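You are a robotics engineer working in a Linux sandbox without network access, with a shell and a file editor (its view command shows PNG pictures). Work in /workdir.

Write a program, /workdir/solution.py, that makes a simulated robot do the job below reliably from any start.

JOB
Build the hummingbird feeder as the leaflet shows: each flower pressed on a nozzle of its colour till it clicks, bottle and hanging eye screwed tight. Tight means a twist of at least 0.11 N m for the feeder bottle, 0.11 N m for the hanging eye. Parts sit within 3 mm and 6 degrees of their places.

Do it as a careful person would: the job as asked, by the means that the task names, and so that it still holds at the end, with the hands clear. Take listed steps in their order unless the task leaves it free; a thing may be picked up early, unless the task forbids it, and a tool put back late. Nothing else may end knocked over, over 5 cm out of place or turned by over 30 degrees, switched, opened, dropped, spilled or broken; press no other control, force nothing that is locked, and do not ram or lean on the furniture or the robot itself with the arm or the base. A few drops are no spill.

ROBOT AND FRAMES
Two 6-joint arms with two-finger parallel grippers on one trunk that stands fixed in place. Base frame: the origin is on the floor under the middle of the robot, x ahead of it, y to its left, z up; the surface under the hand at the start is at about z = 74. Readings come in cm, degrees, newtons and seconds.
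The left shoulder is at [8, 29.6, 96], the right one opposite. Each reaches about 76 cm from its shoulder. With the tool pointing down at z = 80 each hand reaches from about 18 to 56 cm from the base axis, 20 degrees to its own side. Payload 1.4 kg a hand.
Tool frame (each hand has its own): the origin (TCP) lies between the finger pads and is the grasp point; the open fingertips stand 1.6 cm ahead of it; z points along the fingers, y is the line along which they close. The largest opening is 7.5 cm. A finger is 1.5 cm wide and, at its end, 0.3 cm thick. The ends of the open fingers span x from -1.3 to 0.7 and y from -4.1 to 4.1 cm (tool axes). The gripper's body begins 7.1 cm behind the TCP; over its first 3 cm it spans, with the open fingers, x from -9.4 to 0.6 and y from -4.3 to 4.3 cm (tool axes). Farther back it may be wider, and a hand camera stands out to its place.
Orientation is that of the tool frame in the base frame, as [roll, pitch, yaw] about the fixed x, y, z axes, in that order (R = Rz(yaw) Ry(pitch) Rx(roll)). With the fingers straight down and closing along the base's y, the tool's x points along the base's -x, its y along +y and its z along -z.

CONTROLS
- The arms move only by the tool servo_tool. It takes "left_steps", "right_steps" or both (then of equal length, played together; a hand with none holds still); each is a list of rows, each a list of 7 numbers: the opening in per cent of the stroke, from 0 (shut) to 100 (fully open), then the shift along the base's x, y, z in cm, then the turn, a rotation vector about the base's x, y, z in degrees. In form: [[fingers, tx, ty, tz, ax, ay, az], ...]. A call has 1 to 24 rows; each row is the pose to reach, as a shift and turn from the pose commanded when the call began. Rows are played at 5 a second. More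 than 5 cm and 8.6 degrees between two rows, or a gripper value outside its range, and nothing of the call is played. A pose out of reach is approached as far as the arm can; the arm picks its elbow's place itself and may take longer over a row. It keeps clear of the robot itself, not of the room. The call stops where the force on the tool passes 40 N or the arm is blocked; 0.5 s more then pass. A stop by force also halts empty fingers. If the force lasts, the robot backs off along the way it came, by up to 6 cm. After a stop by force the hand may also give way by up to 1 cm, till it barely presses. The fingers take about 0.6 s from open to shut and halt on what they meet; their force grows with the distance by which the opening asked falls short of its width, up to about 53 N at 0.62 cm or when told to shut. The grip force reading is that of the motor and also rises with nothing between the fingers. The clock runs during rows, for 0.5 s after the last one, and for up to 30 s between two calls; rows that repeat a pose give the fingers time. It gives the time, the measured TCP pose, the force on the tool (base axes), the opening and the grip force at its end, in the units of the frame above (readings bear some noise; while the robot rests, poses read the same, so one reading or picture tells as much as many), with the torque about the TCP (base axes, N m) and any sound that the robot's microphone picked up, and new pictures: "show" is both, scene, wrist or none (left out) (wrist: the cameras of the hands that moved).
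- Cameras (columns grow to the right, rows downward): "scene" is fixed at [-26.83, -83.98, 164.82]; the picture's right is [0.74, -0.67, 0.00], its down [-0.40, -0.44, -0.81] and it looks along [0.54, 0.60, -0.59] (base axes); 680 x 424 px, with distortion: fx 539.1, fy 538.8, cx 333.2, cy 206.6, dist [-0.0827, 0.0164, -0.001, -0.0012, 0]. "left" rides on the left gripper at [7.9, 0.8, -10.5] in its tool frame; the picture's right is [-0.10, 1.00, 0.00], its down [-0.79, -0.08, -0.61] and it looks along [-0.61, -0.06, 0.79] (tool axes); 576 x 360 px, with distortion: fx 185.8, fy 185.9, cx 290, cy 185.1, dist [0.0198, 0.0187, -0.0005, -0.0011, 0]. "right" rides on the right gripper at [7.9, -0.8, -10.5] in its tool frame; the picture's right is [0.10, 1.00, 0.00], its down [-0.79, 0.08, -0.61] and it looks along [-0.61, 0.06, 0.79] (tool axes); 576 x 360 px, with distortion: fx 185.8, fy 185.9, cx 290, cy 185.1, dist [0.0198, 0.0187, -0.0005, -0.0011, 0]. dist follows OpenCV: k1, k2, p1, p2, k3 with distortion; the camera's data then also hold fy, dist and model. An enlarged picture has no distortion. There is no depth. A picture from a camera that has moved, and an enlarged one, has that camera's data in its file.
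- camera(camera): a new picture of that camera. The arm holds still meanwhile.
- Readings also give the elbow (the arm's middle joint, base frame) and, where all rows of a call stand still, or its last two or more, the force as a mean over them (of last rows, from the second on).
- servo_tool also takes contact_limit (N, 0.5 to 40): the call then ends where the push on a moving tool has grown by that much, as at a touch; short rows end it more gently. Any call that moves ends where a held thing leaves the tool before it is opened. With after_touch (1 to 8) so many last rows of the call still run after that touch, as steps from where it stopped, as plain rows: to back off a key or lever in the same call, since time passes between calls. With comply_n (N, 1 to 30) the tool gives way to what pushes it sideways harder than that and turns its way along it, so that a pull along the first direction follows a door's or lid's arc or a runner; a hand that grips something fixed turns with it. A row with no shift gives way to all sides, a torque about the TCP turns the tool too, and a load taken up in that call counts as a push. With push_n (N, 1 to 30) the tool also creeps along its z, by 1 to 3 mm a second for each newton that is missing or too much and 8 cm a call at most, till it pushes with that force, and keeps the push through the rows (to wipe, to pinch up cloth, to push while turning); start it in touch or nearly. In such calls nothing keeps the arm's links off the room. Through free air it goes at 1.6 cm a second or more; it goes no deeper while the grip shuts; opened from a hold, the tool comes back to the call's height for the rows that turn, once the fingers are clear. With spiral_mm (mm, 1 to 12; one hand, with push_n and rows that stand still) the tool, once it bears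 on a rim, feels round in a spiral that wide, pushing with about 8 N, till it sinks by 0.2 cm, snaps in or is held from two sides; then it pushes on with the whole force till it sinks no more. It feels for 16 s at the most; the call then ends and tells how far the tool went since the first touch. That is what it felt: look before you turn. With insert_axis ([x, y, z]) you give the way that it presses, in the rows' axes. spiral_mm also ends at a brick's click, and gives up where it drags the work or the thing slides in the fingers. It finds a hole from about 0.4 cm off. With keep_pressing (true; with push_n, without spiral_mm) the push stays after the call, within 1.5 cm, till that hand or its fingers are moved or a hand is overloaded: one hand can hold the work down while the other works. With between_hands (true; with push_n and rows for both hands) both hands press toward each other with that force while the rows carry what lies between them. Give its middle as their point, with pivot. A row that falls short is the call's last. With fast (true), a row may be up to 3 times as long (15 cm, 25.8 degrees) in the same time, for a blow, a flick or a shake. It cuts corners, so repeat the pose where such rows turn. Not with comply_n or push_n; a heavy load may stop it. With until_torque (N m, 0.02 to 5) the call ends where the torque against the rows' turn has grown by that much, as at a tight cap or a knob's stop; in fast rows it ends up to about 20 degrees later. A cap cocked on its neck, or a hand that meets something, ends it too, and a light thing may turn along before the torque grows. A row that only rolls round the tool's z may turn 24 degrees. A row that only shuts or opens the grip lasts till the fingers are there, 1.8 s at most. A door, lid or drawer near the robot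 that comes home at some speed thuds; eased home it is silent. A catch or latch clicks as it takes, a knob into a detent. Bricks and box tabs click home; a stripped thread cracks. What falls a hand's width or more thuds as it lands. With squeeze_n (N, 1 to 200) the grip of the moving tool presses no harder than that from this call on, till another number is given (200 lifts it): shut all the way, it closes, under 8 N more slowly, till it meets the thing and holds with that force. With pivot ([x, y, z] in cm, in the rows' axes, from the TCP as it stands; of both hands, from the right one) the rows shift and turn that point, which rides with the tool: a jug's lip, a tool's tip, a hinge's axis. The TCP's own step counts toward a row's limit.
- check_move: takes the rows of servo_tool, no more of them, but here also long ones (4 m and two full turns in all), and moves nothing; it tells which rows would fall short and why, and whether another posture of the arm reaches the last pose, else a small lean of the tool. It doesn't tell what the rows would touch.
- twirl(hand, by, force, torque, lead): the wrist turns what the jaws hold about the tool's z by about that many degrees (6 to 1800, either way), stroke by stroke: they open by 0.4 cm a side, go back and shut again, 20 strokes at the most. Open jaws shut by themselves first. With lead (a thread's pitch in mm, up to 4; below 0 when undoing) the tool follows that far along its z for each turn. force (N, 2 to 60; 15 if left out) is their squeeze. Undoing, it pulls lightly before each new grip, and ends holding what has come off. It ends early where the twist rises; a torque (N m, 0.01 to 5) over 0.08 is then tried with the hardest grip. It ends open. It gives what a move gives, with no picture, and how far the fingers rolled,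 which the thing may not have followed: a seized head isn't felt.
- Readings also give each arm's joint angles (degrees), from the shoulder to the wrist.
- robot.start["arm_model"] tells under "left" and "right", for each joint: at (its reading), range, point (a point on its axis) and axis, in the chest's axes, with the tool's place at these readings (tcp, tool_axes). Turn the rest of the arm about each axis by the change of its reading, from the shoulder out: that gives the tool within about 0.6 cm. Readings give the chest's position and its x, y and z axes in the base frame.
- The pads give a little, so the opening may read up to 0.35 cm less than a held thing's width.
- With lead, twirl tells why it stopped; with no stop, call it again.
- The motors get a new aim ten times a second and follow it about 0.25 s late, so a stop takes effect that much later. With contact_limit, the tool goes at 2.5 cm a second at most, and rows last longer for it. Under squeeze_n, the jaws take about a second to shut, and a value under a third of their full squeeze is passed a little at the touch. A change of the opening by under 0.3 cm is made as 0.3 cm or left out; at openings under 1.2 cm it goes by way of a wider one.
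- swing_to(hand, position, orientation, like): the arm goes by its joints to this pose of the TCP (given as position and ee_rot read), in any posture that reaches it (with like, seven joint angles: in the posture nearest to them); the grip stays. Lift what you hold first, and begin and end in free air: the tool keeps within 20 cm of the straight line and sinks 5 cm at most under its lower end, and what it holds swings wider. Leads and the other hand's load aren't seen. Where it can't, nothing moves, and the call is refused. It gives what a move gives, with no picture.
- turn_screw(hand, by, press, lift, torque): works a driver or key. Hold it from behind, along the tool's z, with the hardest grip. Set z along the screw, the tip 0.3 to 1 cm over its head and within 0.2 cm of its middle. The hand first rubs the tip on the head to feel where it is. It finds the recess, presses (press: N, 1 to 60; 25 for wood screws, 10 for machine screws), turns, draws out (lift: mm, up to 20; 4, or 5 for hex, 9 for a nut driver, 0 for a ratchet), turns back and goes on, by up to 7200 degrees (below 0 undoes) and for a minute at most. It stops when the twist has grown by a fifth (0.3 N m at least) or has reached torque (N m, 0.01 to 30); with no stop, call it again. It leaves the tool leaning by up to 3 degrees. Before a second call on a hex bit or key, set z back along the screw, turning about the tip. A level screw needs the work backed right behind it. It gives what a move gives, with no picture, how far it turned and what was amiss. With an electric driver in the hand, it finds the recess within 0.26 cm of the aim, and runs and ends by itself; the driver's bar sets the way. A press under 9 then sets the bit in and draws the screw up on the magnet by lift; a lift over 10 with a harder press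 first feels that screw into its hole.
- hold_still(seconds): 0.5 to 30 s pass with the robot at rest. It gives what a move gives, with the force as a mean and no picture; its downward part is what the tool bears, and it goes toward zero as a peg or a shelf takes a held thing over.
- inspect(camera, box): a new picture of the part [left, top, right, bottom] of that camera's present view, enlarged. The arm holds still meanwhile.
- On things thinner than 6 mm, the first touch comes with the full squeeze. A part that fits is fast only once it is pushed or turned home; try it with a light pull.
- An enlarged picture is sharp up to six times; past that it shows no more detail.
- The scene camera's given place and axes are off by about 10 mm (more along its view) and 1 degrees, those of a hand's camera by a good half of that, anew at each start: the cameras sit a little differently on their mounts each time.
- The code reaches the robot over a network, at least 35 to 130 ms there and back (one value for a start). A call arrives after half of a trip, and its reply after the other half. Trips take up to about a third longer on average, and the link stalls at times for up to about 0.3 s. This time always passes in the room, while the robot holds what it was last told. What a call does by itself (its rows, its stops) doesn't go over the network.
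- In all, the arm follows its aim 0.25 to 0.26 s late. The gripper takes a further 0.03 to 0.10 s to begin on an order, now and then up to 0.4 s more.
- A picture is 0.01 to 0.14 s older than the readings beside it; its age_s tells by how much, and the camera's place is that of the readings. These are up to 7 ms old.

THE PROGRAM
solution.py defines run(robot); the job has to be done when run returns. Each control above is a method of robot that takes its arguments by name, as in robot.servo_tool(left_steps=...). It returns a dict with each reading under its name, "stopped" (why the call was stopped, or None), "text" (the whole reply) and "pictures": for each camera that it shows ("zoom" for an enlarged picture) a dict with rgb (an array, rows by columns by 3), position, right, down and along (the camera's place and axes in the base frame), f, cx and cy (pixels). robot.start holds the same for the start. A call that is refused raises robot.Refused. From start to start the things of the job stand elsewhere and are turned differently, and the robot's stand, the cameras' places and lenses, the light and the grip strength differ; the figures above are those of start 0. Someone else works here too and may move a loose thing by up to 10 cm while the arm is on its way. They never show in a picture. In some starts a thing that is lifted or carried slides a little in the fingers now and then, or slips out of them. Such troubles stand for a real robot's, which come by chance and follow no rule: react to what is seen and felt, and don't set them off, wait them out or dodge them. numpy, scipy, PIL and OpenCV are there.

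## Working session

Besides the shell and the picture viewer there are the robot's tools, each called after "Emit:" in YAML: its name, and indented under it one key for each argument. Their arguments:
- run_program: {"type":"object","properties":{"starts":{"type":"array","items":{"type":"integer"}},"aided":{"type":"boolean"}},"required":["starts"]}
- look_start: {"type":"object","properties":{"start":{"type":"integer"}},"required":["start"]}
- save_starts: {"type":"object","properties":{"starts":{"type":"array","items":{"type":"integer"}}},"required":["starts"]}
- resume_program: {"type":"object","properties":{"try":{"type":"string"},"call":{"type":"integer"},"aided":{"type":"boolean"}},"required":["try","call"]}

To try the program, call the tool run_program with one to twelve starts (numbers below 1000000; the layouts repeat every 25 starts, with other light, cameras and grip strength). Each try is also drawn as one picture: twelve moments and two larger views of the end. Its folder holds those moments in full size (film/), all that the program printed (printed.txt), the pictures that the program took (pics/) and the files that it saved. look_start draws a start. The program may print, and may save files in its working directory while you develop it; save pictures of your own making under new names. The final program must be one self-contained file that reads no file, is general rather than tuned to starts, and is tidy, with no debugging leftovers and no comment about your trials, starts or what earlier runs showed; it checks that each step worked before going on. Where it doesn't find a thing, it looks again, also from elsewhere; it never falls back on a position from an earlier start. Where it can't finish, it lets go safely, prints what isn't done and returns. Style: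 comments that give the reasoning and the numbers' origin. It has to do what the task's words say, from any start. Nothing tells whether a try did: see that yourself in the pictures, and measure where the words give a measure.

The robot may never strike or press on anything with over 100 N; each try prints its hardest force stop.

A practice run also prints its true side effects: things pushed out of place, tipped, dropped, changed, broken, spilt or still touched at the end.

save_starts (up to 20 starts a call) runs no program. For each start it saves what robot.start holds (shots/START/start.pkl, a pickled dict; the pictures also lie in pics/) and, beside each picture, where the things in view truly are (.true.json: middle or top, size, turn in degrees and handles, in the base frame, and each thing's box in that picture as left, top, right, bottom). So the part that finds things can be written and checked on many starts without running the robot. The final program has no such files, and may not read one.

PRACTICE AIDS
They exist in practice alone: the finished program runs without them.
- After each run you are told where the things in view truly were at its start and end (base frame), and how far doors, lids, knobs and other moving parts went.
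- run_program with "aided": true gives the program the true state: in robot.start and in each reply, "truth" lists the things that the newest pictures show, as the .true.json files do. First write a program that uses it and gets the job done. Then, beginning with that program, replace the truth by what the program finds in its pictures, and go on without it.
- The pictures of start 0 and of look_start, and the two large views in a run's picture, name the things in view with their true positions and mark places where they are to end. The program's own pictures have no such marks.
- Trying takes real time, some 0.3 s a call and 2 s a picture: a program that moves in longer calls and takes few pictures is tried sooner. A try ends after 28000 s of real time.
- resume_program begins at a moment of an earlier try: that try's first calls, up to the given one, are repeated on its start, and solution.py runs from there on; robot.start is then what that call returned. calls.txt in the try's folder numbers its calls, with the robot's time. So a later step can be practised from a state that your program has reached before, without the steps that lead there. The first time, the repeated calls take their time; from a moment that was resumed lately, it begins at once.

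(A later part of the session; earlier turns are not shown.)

View /workdir/pics/a.png

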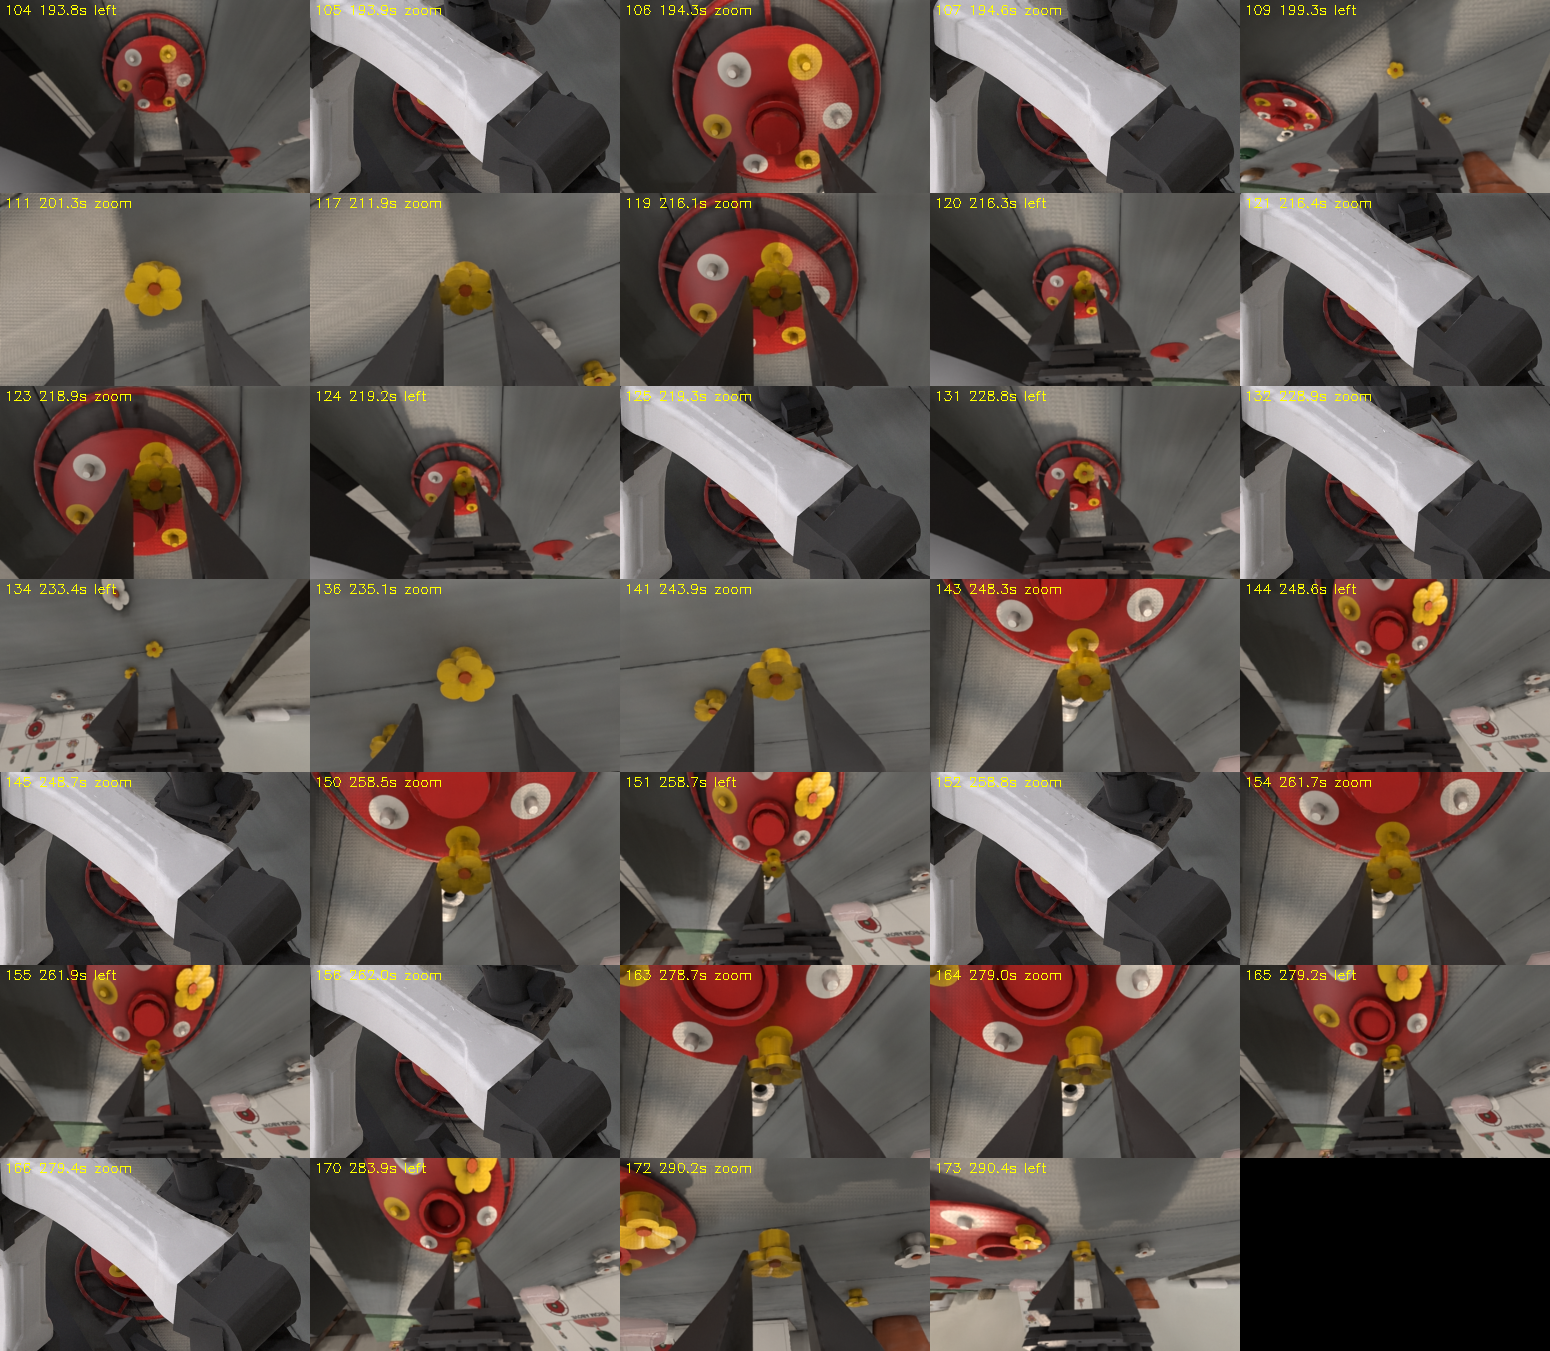

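View /workdir/pics/b.png

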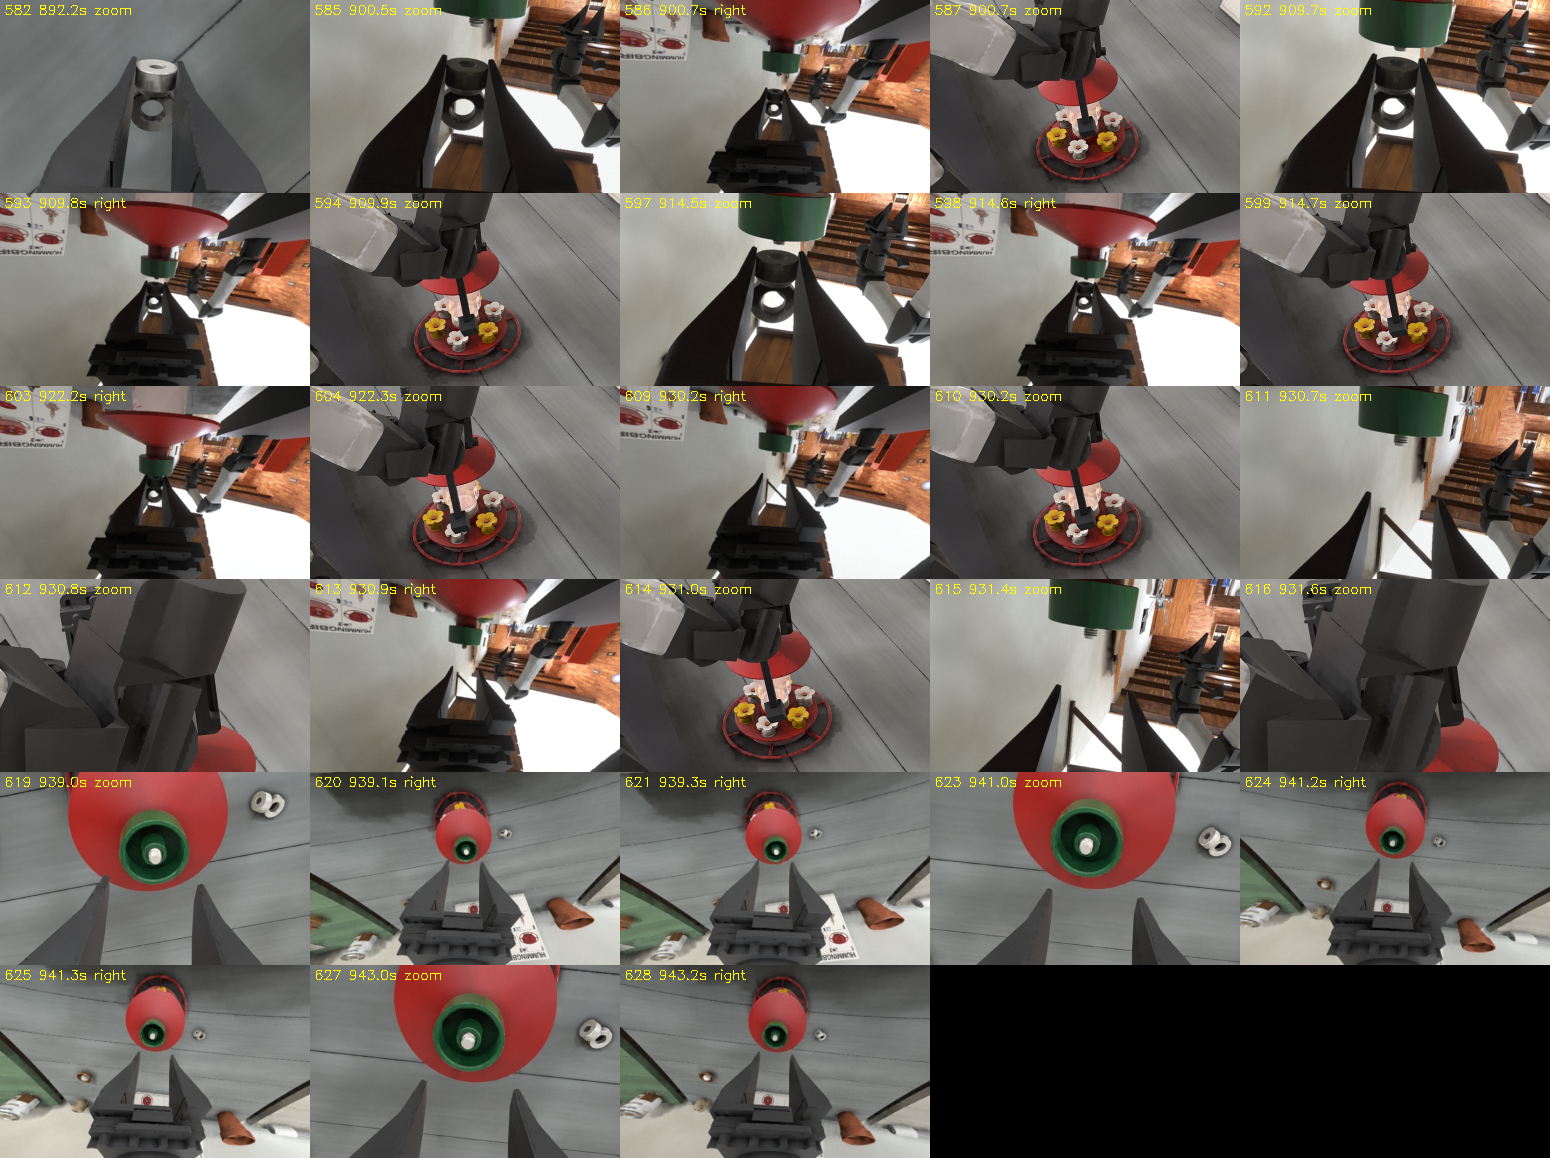

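```bash
cd /workdir; tail -150 runs/050_start22/calls.txt | head -100 | awk '{printf "%s:%s:%s ", $1,$2, substr($NF,1,3)}'; dev/fm 5 310 050_start22 770 838 1 /workdir/pics/a.png;  dev/fm 3 520 050_start12 592,597,598,603,609,611,  /workdir/pics/b.png; awk '$1>=595 && $1<=612{printf "%s:%s:%s ", $1,$2, substr($NF,1,3)}' runs/050_start12/calls.txt
```

```text
736:1179.2:ser 737:1181.2:ser 738:1185.6:ser 739:1186.6:ser 740:1188.3:ser 741:1190.1:ser 742:1190.2:ins 743:1190.4:cam 744:1190.5:cam 745:1196.9:ser 746:1198.8:ser 747:1198.9:ins 748:1200.9:ser 749:1203.3:ser 750:1204.7:ser 751:1209.1:ser 752:1210.1:ser 753:1211.9:ser 754:1213.7:ser 755:1213.7:ins 756:1213.9:cam 757:1214.0:cam 758:1218.2:ser 759:1218.3:ins 760:1220.4:ser 761:1222.8:ser 762:1225.0:ser 763:1229.3:ser 764:1230.3:ser 765:1232.1:ser 766:1233.5:ser 767:1233.6:ins 768:1233.8:cam 769:1233.9:cam 770:1240.5:ser 771:1242.8:ser 772:1242.9:ins 773:1245.0:ser 774:1247.3:ser 775:1249.1:ser 776:1253.5:ser 777:1254.5:ser 778:1256.3:ser 779:1257.7:ser 780:1257.8:ins 781:1257.9:cam 782:1258.1:cam 783:1258.2:ins 784:1261.1:ins 785:1262.3:ins 786:1265.3:ins 787:1270.3:ins 788:1274.6:ins 789:1283.4:ser 790:1283.5:cam 791:1286.2:ins 792:1291.2:ser 793:1291.2:ins 794:1293.3:ser 795:1295.7:ser 796:1297.7:ser 797:1302.1:ser 798:1303.1:ser 799:1304.8:ser 800:1306.7:ser 801:1306.7:ins 802:1306.9:cam 803:1307.0:cam 804:1313.6:ser 805:1315.6:ser 806:1315.7:ins 807:1317.8:ser 808:1320.2:ser 809:1321.9:ser 810:1326.6:ser 811:1327.6:ser 812:1329.4:ser 813:1330.8:ser 814:1330.8:ins 815:1331.0:cam 816:1331.2:cam 817:1332.2:ins 818:1333.6:ins 819:1334.8:ins 820:1337.7:ins 821:1341.5:ins 822:1346.2:ins 823:1355.4:ser 824:1356.4:ser 825:1356.5:cam 826:1359.2:ins 827:1366.0:ser 828:1366.0:ins 829:1368.1:ser 830:1370.3:ser 831:1372.5:ser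 832:1376.9:ser 833:1377.9:ser 834:1379.7:ser 835:1381.0:ser 32
6
595:912.2:ser 596:914.4:ser 597:914.5:ins 598:914.6:cam 599:914.7:ins 600:917.0:ser 601:919.6:ser 602:922.2:ser 603:922.2:cam 604:922.3:ins 605:925.7:ser 606:926.7:ser 607:928.3:ser 608:930.1:ser 609:930.2:cam 610:930.2:ins 611:930.7:ins 612:930.8:ins 
```

View /workdir/pics/a.png

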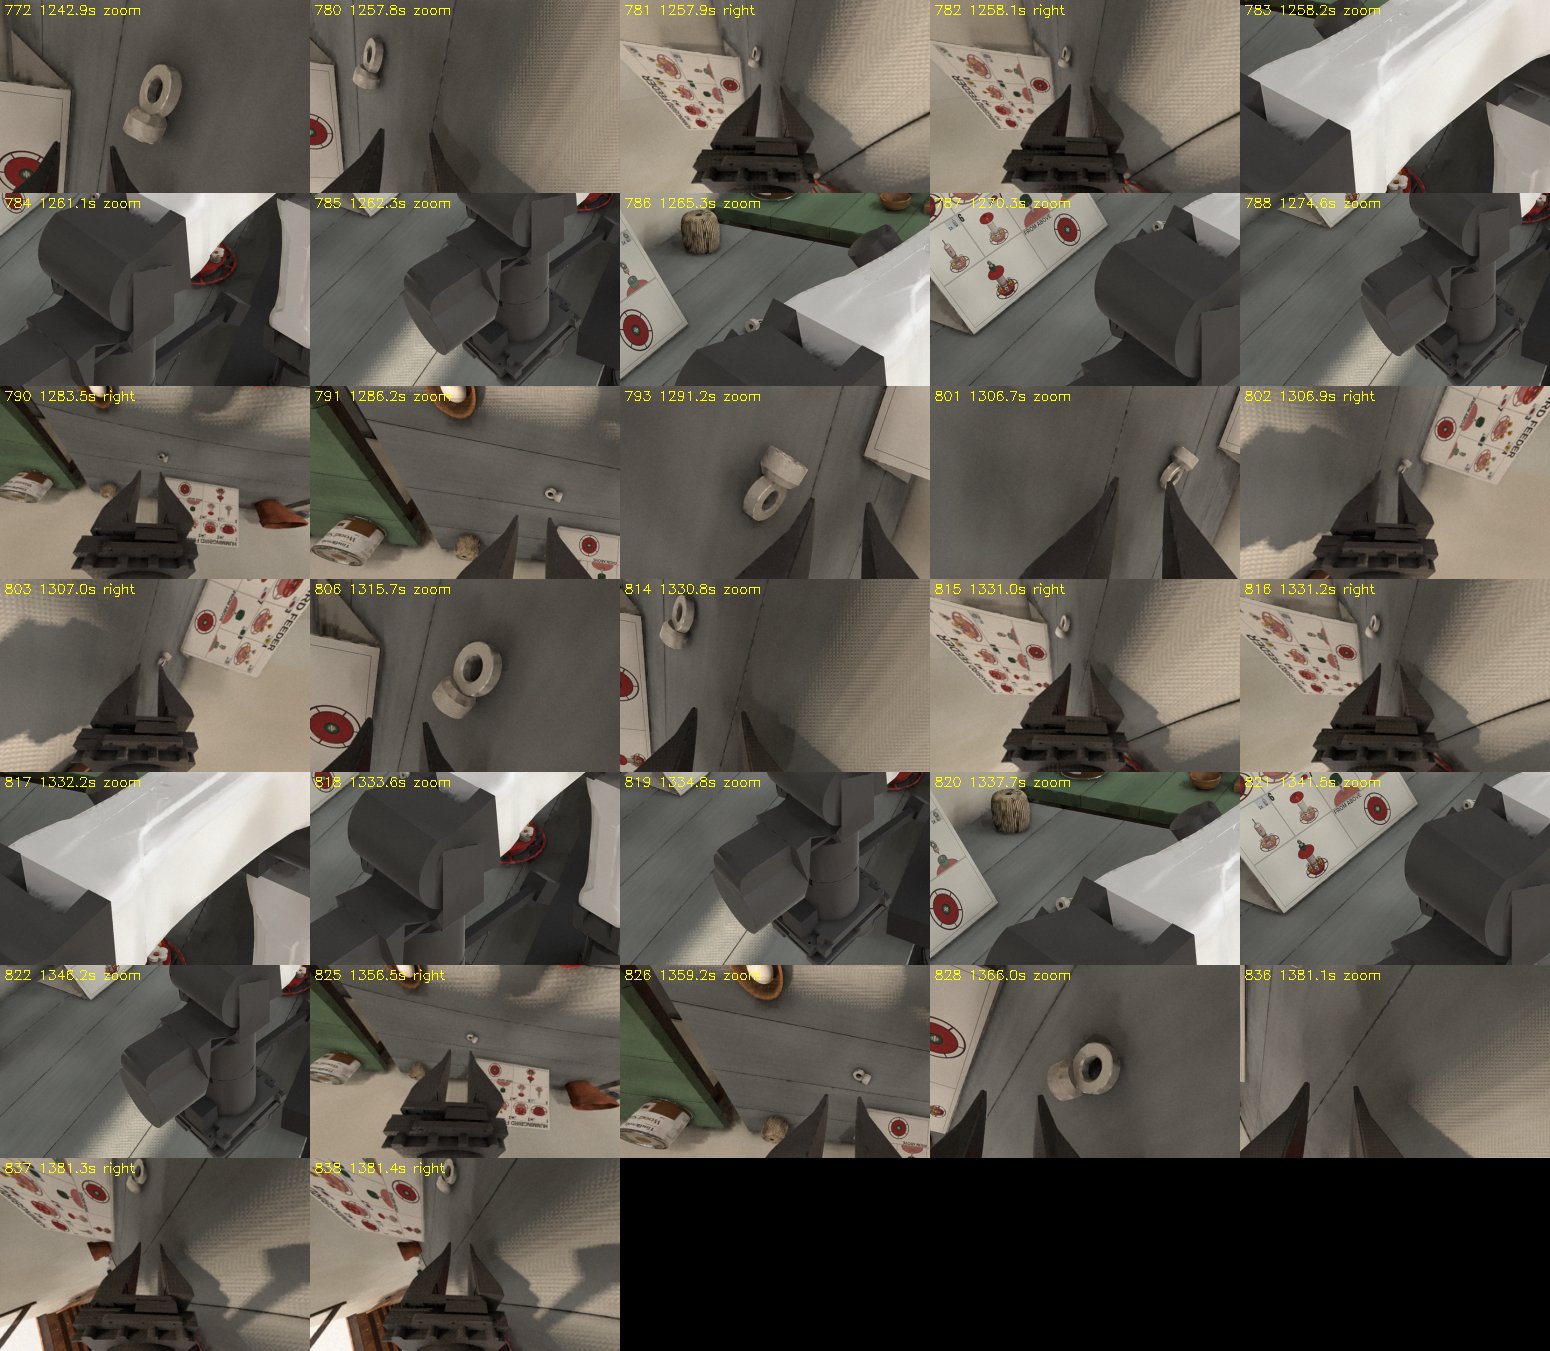

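View /workdir/pics/b.png

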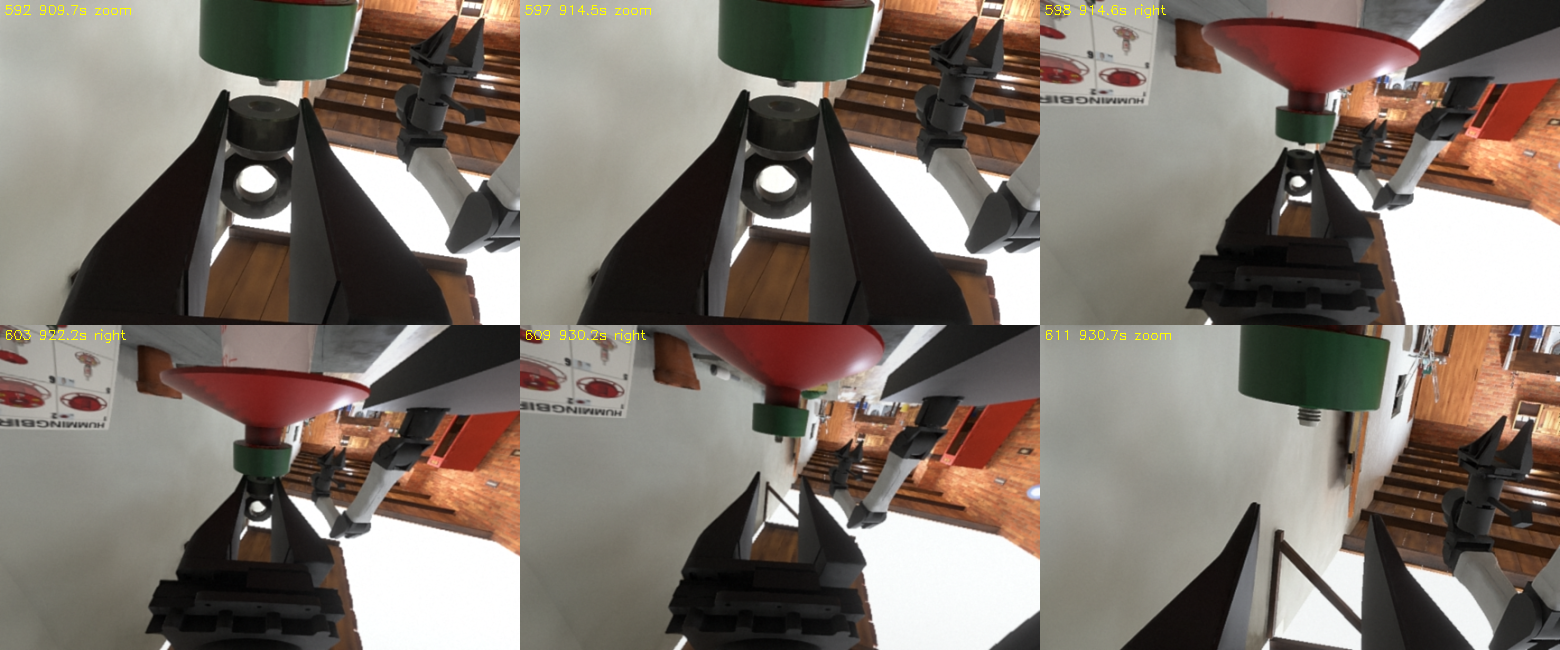

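```bash
cd /workdir; dev/fm 5 310 050_start22 640 770 1 /workdir/pics/a.png;  awk '$1>=640 && $1<=740{printf "%s:%s:%s ", $1,$2, substr($NF,1,3)}' runs/050_start22/calls.txt
```

```text
61
640:1009.1:ins 641:1009.3:cam 642:1009.4:ins 643:1011.9:ser 644:1012.0:ins 645:1012.1:cam 646:1012.2:ins 647:1014.4:ser 648:1016.2:ser 649:1018.0:ser 650:1019.7:ser 651:1019.8:ins 652:1020.0:cam 653:1020.1:ins 654:1023.0:ser 655:1025.4:ser 656:1027.0:ser 657:1028.0:ser 658:1029.3:ser 659:1031.0:ser 660:1031.1:cam 661:1031.2:ins 662:1031.7:ins 663:1031.9:ins 664:1037.8:ser 665:1040.2:ser 666:1045.8:ser 667:1047.9:ser 668:1048.0:ins 669:1048.2:cam 670:1048.3:cam 671:1050.5:ins 672:1052.8:ins 673:1053.8:ins 674:1055.7:ins 675:1057.9:ins 676:1059.7:ins 677:1066.1:ser 678:1066.2:cam 679:1066.5:ins 680:1068.6:ins 681:1071.3:ins 682:1075.1:ins 683:1077.1:ins 684:1079.8:ins 685:1086.1:ser 686:1091.6:ser 687:1093.8:ser 688:1093.9:ins 689:1096.0:ser 690:1098.1:ser 691:1099.7:ser 692:1104.1:ser 693:1105.1:ser 694:1106.9:ser 695:1108.3:ser 696:1108.3:ins 697:1108.5:cam 698:1108.6:cam 699:1111.4:ser 700:1111.5:ins 701:1113.5:ser 702:1115.9:ser 703:1117.9:ser 704:1122.3:ser 705:1123.3:ser 706:1125.0:ser 707:1126.4:ser 708:1126.5:ins 709:1126.7:cam 710:1126.8:cam 711:1127.6:ins 712:1128.7:ins 713:1129.6:ins 714:1133.0:ins 715:1136.5:ins 716:1140.4:ins 717:1147.9:ser 718:1148.7:ser 719:1148.8:cam 720:1150.8:ins 721:1156.2:ser 722:1156.3:ins 723:1158.3:ser 724:1160.5:ser 725:1161.9:ser 726:1166.3:ser 727:1167.3:ser 728:1169.1:ser 729:1170.9:ser 730:1170.9:ins 731:1171.1:cam 732:1171.2:cam 733:1174.7:ser 734:1174.8:ins 735:1176.8:ser 736:1179.2:ser 737:1181.2:ser 738:1185.6:ser 739:1186.6:ser 740:1188.3:ser 
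```

View /workdir/pics/a.png

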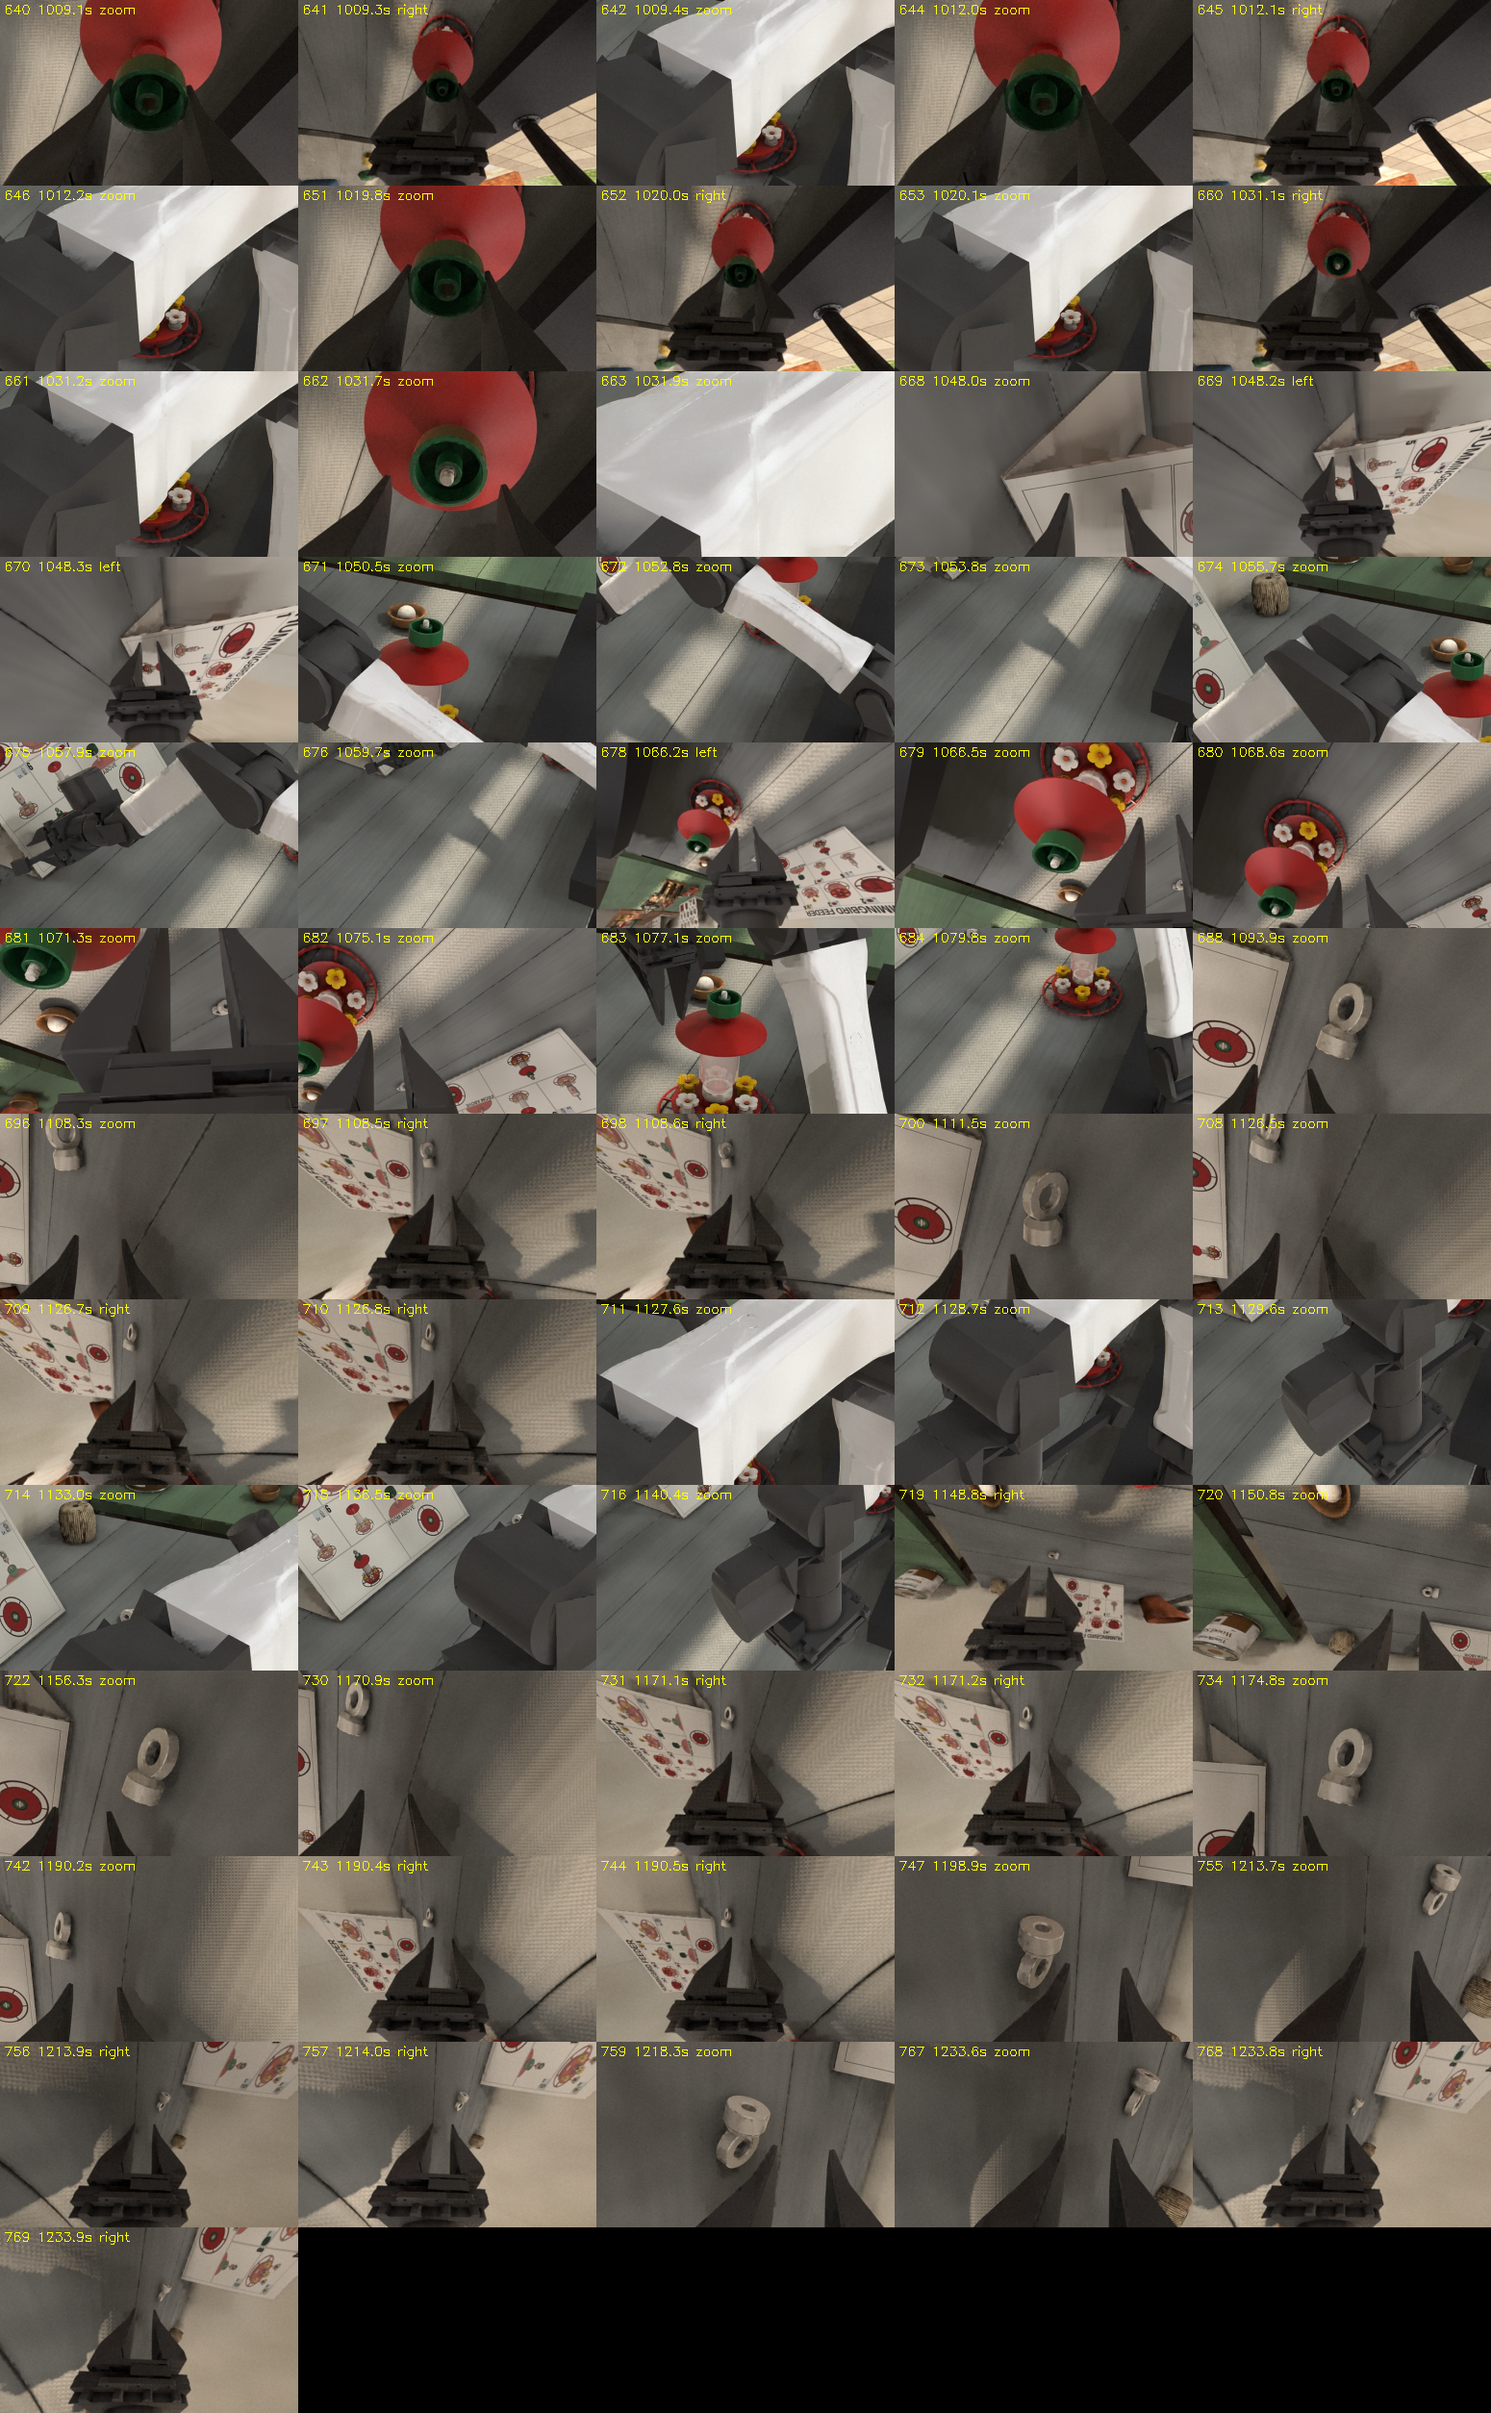

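```bash
cd /workdir; wc -l src/*.py; ls dev | head -80; cat src/00_head.py src/10_geometry.py
```

```text
    12 src/00_head.py
   180 src/10_geometry.py
   212 src/20_shapes.py
   211 src/30_vision.py
    86 src/35_search.py
   132 src/40_beliefs.py
   239 src/50_arm.py
   247 src/60_bench.py
   128 src/65_survey.py
   418 src/70_handling.py
   436 src/80_assembly.py
  2301 total
a1.py
a2.py
a3.py
a4.py
a5.py
a6.py
a7.py
a8.py
a9.py
al
b1.py
b2.py
b3.py
b4.py
cal.pkl
cand.pkl
canda.pkl
candb.pkl
core.py
d2.py
d3.py
dims.py
e1.py
e2.py
e3.py
e4.py
e5.py
ed.py
f1.py
final
final_050.py
fm
g1.py
g2.py
g3.py
h2.py
harness.py
k0.py
kfit.py
kin.py
l1.py
l2.py
l3.py
lay.py
lg
lib0.py
m1.py
m2.py
m3.py
mk
mont.py
mounts.pkl
n1.py
n2.py
n3.py
n4.py
n5.py
n6.py
off.py
off2.py
ov
p1.py
p2.py
p3.py
p4.py
p5.py
p6.py
plot.py
pm
q1.py
q2.py
q3.py
rec.py
rg
rp.py
s1.py
s10.py
s11.py
s2.py
s3.py
"""Build the hummingbird feeder as its leaflet shows.

The order is: basin, cover, three yellow and three white flowers, bottle, rain hood, ant cup and
hanging eye. The arms are soft, and their readings and the cameras' places are off by more than
the parts' fits allow. So the parts' outlines are fitted to the pictures, and one Kalman filter
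learns from these fits both where the parts are and what is wrong with arms and cameras.

Every step is checked: a flower by its click, a stacked part by the height at which it is seen,
a screwed part by that height and by the twist that it takes. After a failure the hands let go,
all parts are found anew and the step is tried in another way.
"""

import contextlib
import itertools

import cv2
import numpy as np
from scipy import ndimage
from scipy.spatial import ConvexHull
from scipy.spatial.transform import Rotation

TABLE_Z = 74.0
UP = np.array([0.0, 0.0, 1.0])


class Trouble(Exception):
    """A step did not work; the text says what was seen or felt."""


class Blocked(Trouble):
    """A move through what was taken for free air ended far from its aim."""


class Gone(Trouble):
    """A part was searched for from everywhere, in vain."""


# ---------------------------------------------------------------- geometry
# Lengths are in cm, angles in degrees; a pose is a 4 x 4 matrix.

def rot(vector):
    return cv2.Rodrigues(np.radians(np.asarray(vector, float)))[0]


def rotvec(R):
    return np.degrees(Rotation.from_matrix(R).as_rotvec())


def rx(angle):
    return rot([angle, 0, 0])


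def ry(angle):
    return rot([0, angle, 0])


def rz(angle):
    return rot([0, 0, angle])


def pose(place=(0, 0, 0), R=np.eye(3)):
    T = np.eye(4)
    T[:3, :3], T[:3, 3] = R, place
    return T


def inverse(T):
    return pose(-T[:3, :3].T @ T[:3, 3], T[:3, :3].T)


def apply(T, points):
    return np.asarray(points, float) @ T[:3, :3].T + T[:3, 3]


def shifted(T, shift):
    return pose(T[:3, 3] + shift, T[:3, :3])


def nudged(T, change, about=(0, 0, 0)):
    """T shifted by change[:3] and turned by change[3:] round its own point `about`."""
    R = rot(change[3:]) @ T[:3, :3]
    return pose(apply(T, about) + change[:3] - R @ about, R)


def change_between(A, B, about=(0, 0, 0)):
    """The change for which nudged(A, change, about) is B."""
    return np.r_[apply(B, about) - apply(A, about), rotvec(B[:3, :3] @ A[:3, :3].T)]


def length(vector):
    return np.linalg.norm(vector, axis=-1)


def unit(vector):
    return vector / (length(vector)[..., None] + 1e-12)


def heading(vector):
    return np.degrees(np.arctan2(vector[1], vector[0]))


def angle_between(a, b):
    return np.degrees(np.arccos(np.clip(unit(a) @ unit(b), -1, 1)))


def turn_onto(a, b):
    """The shortest rotation that takes direction a to direction b."""
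    return rot(unit(np.cross(a, b)) * angle_between(a, b))


def grid(*axes):
    return np.stack(np.meshgrid(*axes, indexing='ij'), -1).reshape(-1, len(axes))


def circle(radius, z, count):
    t = np.arange(count) * 2 * np.pi / count
    return np.c_[radius * np.cos(t), radius * np.sin(t), np.full(count, z)]


def slopes(function, x, step=0.01):
    """The Jacobian of function at x, with the elements of x along the last axis."""
    here = function(x)
    return np.stack([(function(x + step * e) - here) / step for e in np.eye(len(x))], -1)


# -------------------------------------------------------------- kinematics
# Link lengths and joint ranges are those of robot.start["arm_model"]. The six joints are
# counted as yaw, shoulder, elbow, wrist pitch, wrist side and roll.

SIDE = {'left': 1, 'right': -1}
UPPER_ARM, FOREARM, WRIST_LINK = 26.4, np.array([24.5, 0, 6.0]), 7.4
WRIST_TO_TCP = np.array([4.4, 0, 16.63])
STRAIGHT_ELBOW = np.degrees(np.arctan2(FOREARM[2], FOREARM[0]))
# Near straight, the elbow gains almost no reach and has to move far for every millimetre.
JOINT_LOW = np.array([-110, -88, STRAIGHT_ELBOW + 14, -88, -88, -118])
JOINT_HIGH = np.array([110, 118, 175, 88, 88, 118])
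DOWN = np.diag([-1.0, 1.0, -1.0])


def arm_foot(side):
    """The point of the arm's yaw axis at the shoulder's height."""
    return np.array([6.0, 30.0 * SIDE[side], 96.0])


def skeleton(side, q):
    """The places of shoulder, elbow and both wrist joints, and the tool's pose."""
    R = rz(q[0])
    shoulder = arm_foot(side) + 2 * R[:, 0]
    elbow = shoulder + R @ ry(q[1]) @ UP * UPPER_ARM
    pitch = elbow + R @ ry(q[1] + q[2] - 90) @ FOREARM
    R = R @ ry(q[1] + q[2] + q[3] - 180)
    wrist = pitch - WRIST_LINK * R[:, 2]
    R = R @ rx(q[4]) @ rz(q[5]) @ DOWN
    return np.array([shoulder, elbow, pitch, wrist]), pose(wrist + R @ WRIST_TO_TCP, R)


def forward(side, q):
    return skeleton(side, q)[1]


def joints_for(side, T):
    """The joint angles for a tool pose; beyond its reach the arm comes out straight."""
    wrist = apply(T, -WRIST_TO_TCP) - arm_foot(side)
    yaw = heading(wrist)
    M = rz(-yaw) @ T[:3, :3] @ DOWN
    lean, roll = np.arctan2(M[0, 2], M[2, 2]), np.arctan2(M[1, 0], M[1, 1])
    out = np.hypot(wrist[0], wrist[1]) - 2 + WRIST_LINK * np.sin(lean)
    up = wrist[2] + WRIST_LINK * np.cos(lean)
    fore = length(FOREARM)
    bend = np.arccos(np.clip((out ** 2 + up ** 2 - UPPER_ARM ** 2 - fore ** 2) / (2 * UPPER_ARM * fore), -1, 1))
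    shoulder = np.arctan2(out, up) - np.arctan2(fore * np.sin(bend), UPPER_ARM + fore * np.cos(bend))
    shoulder, bend, lean, aside, roll = np.degrees([shoulder, bend, lean, np.arcsin(np.clip(-M[1, 2], -1, 1)), roll])
    elbow = bend + STRAIGHT_ELBOW
    return np.array([yaw, shoulder, elbow, lean + 180 - shoulder - elbow, aside, roll])


def highest(q):
    """The joints' upper ends; towards full stretch, the wrist's pitch comes to its end at a lower reading."""
    return JOINT_HIGH - [0, 0, 0, 0.25 * max(0, 70 - q[2]), 0, 0]


def leeway(q):
    """How far the joint nearest to an end of its range is from that end; the elbow counts half."""
    return (np.minimum(q - JOINT_LOW, highest(q) - q) * [1, 1, 0.5, 1, 1, 1]).min()


def hand_axes(azimuth, tilt=0):
    """Tool axes with the fingers closing level, tilted from straight down towards `azimuth`.

    The hand's camera is on the side opposite to `azimuth`, so a positive tilt lowers it.
    """
    return rz(azimuth) @ ry(-tilt) @ DOWN
```

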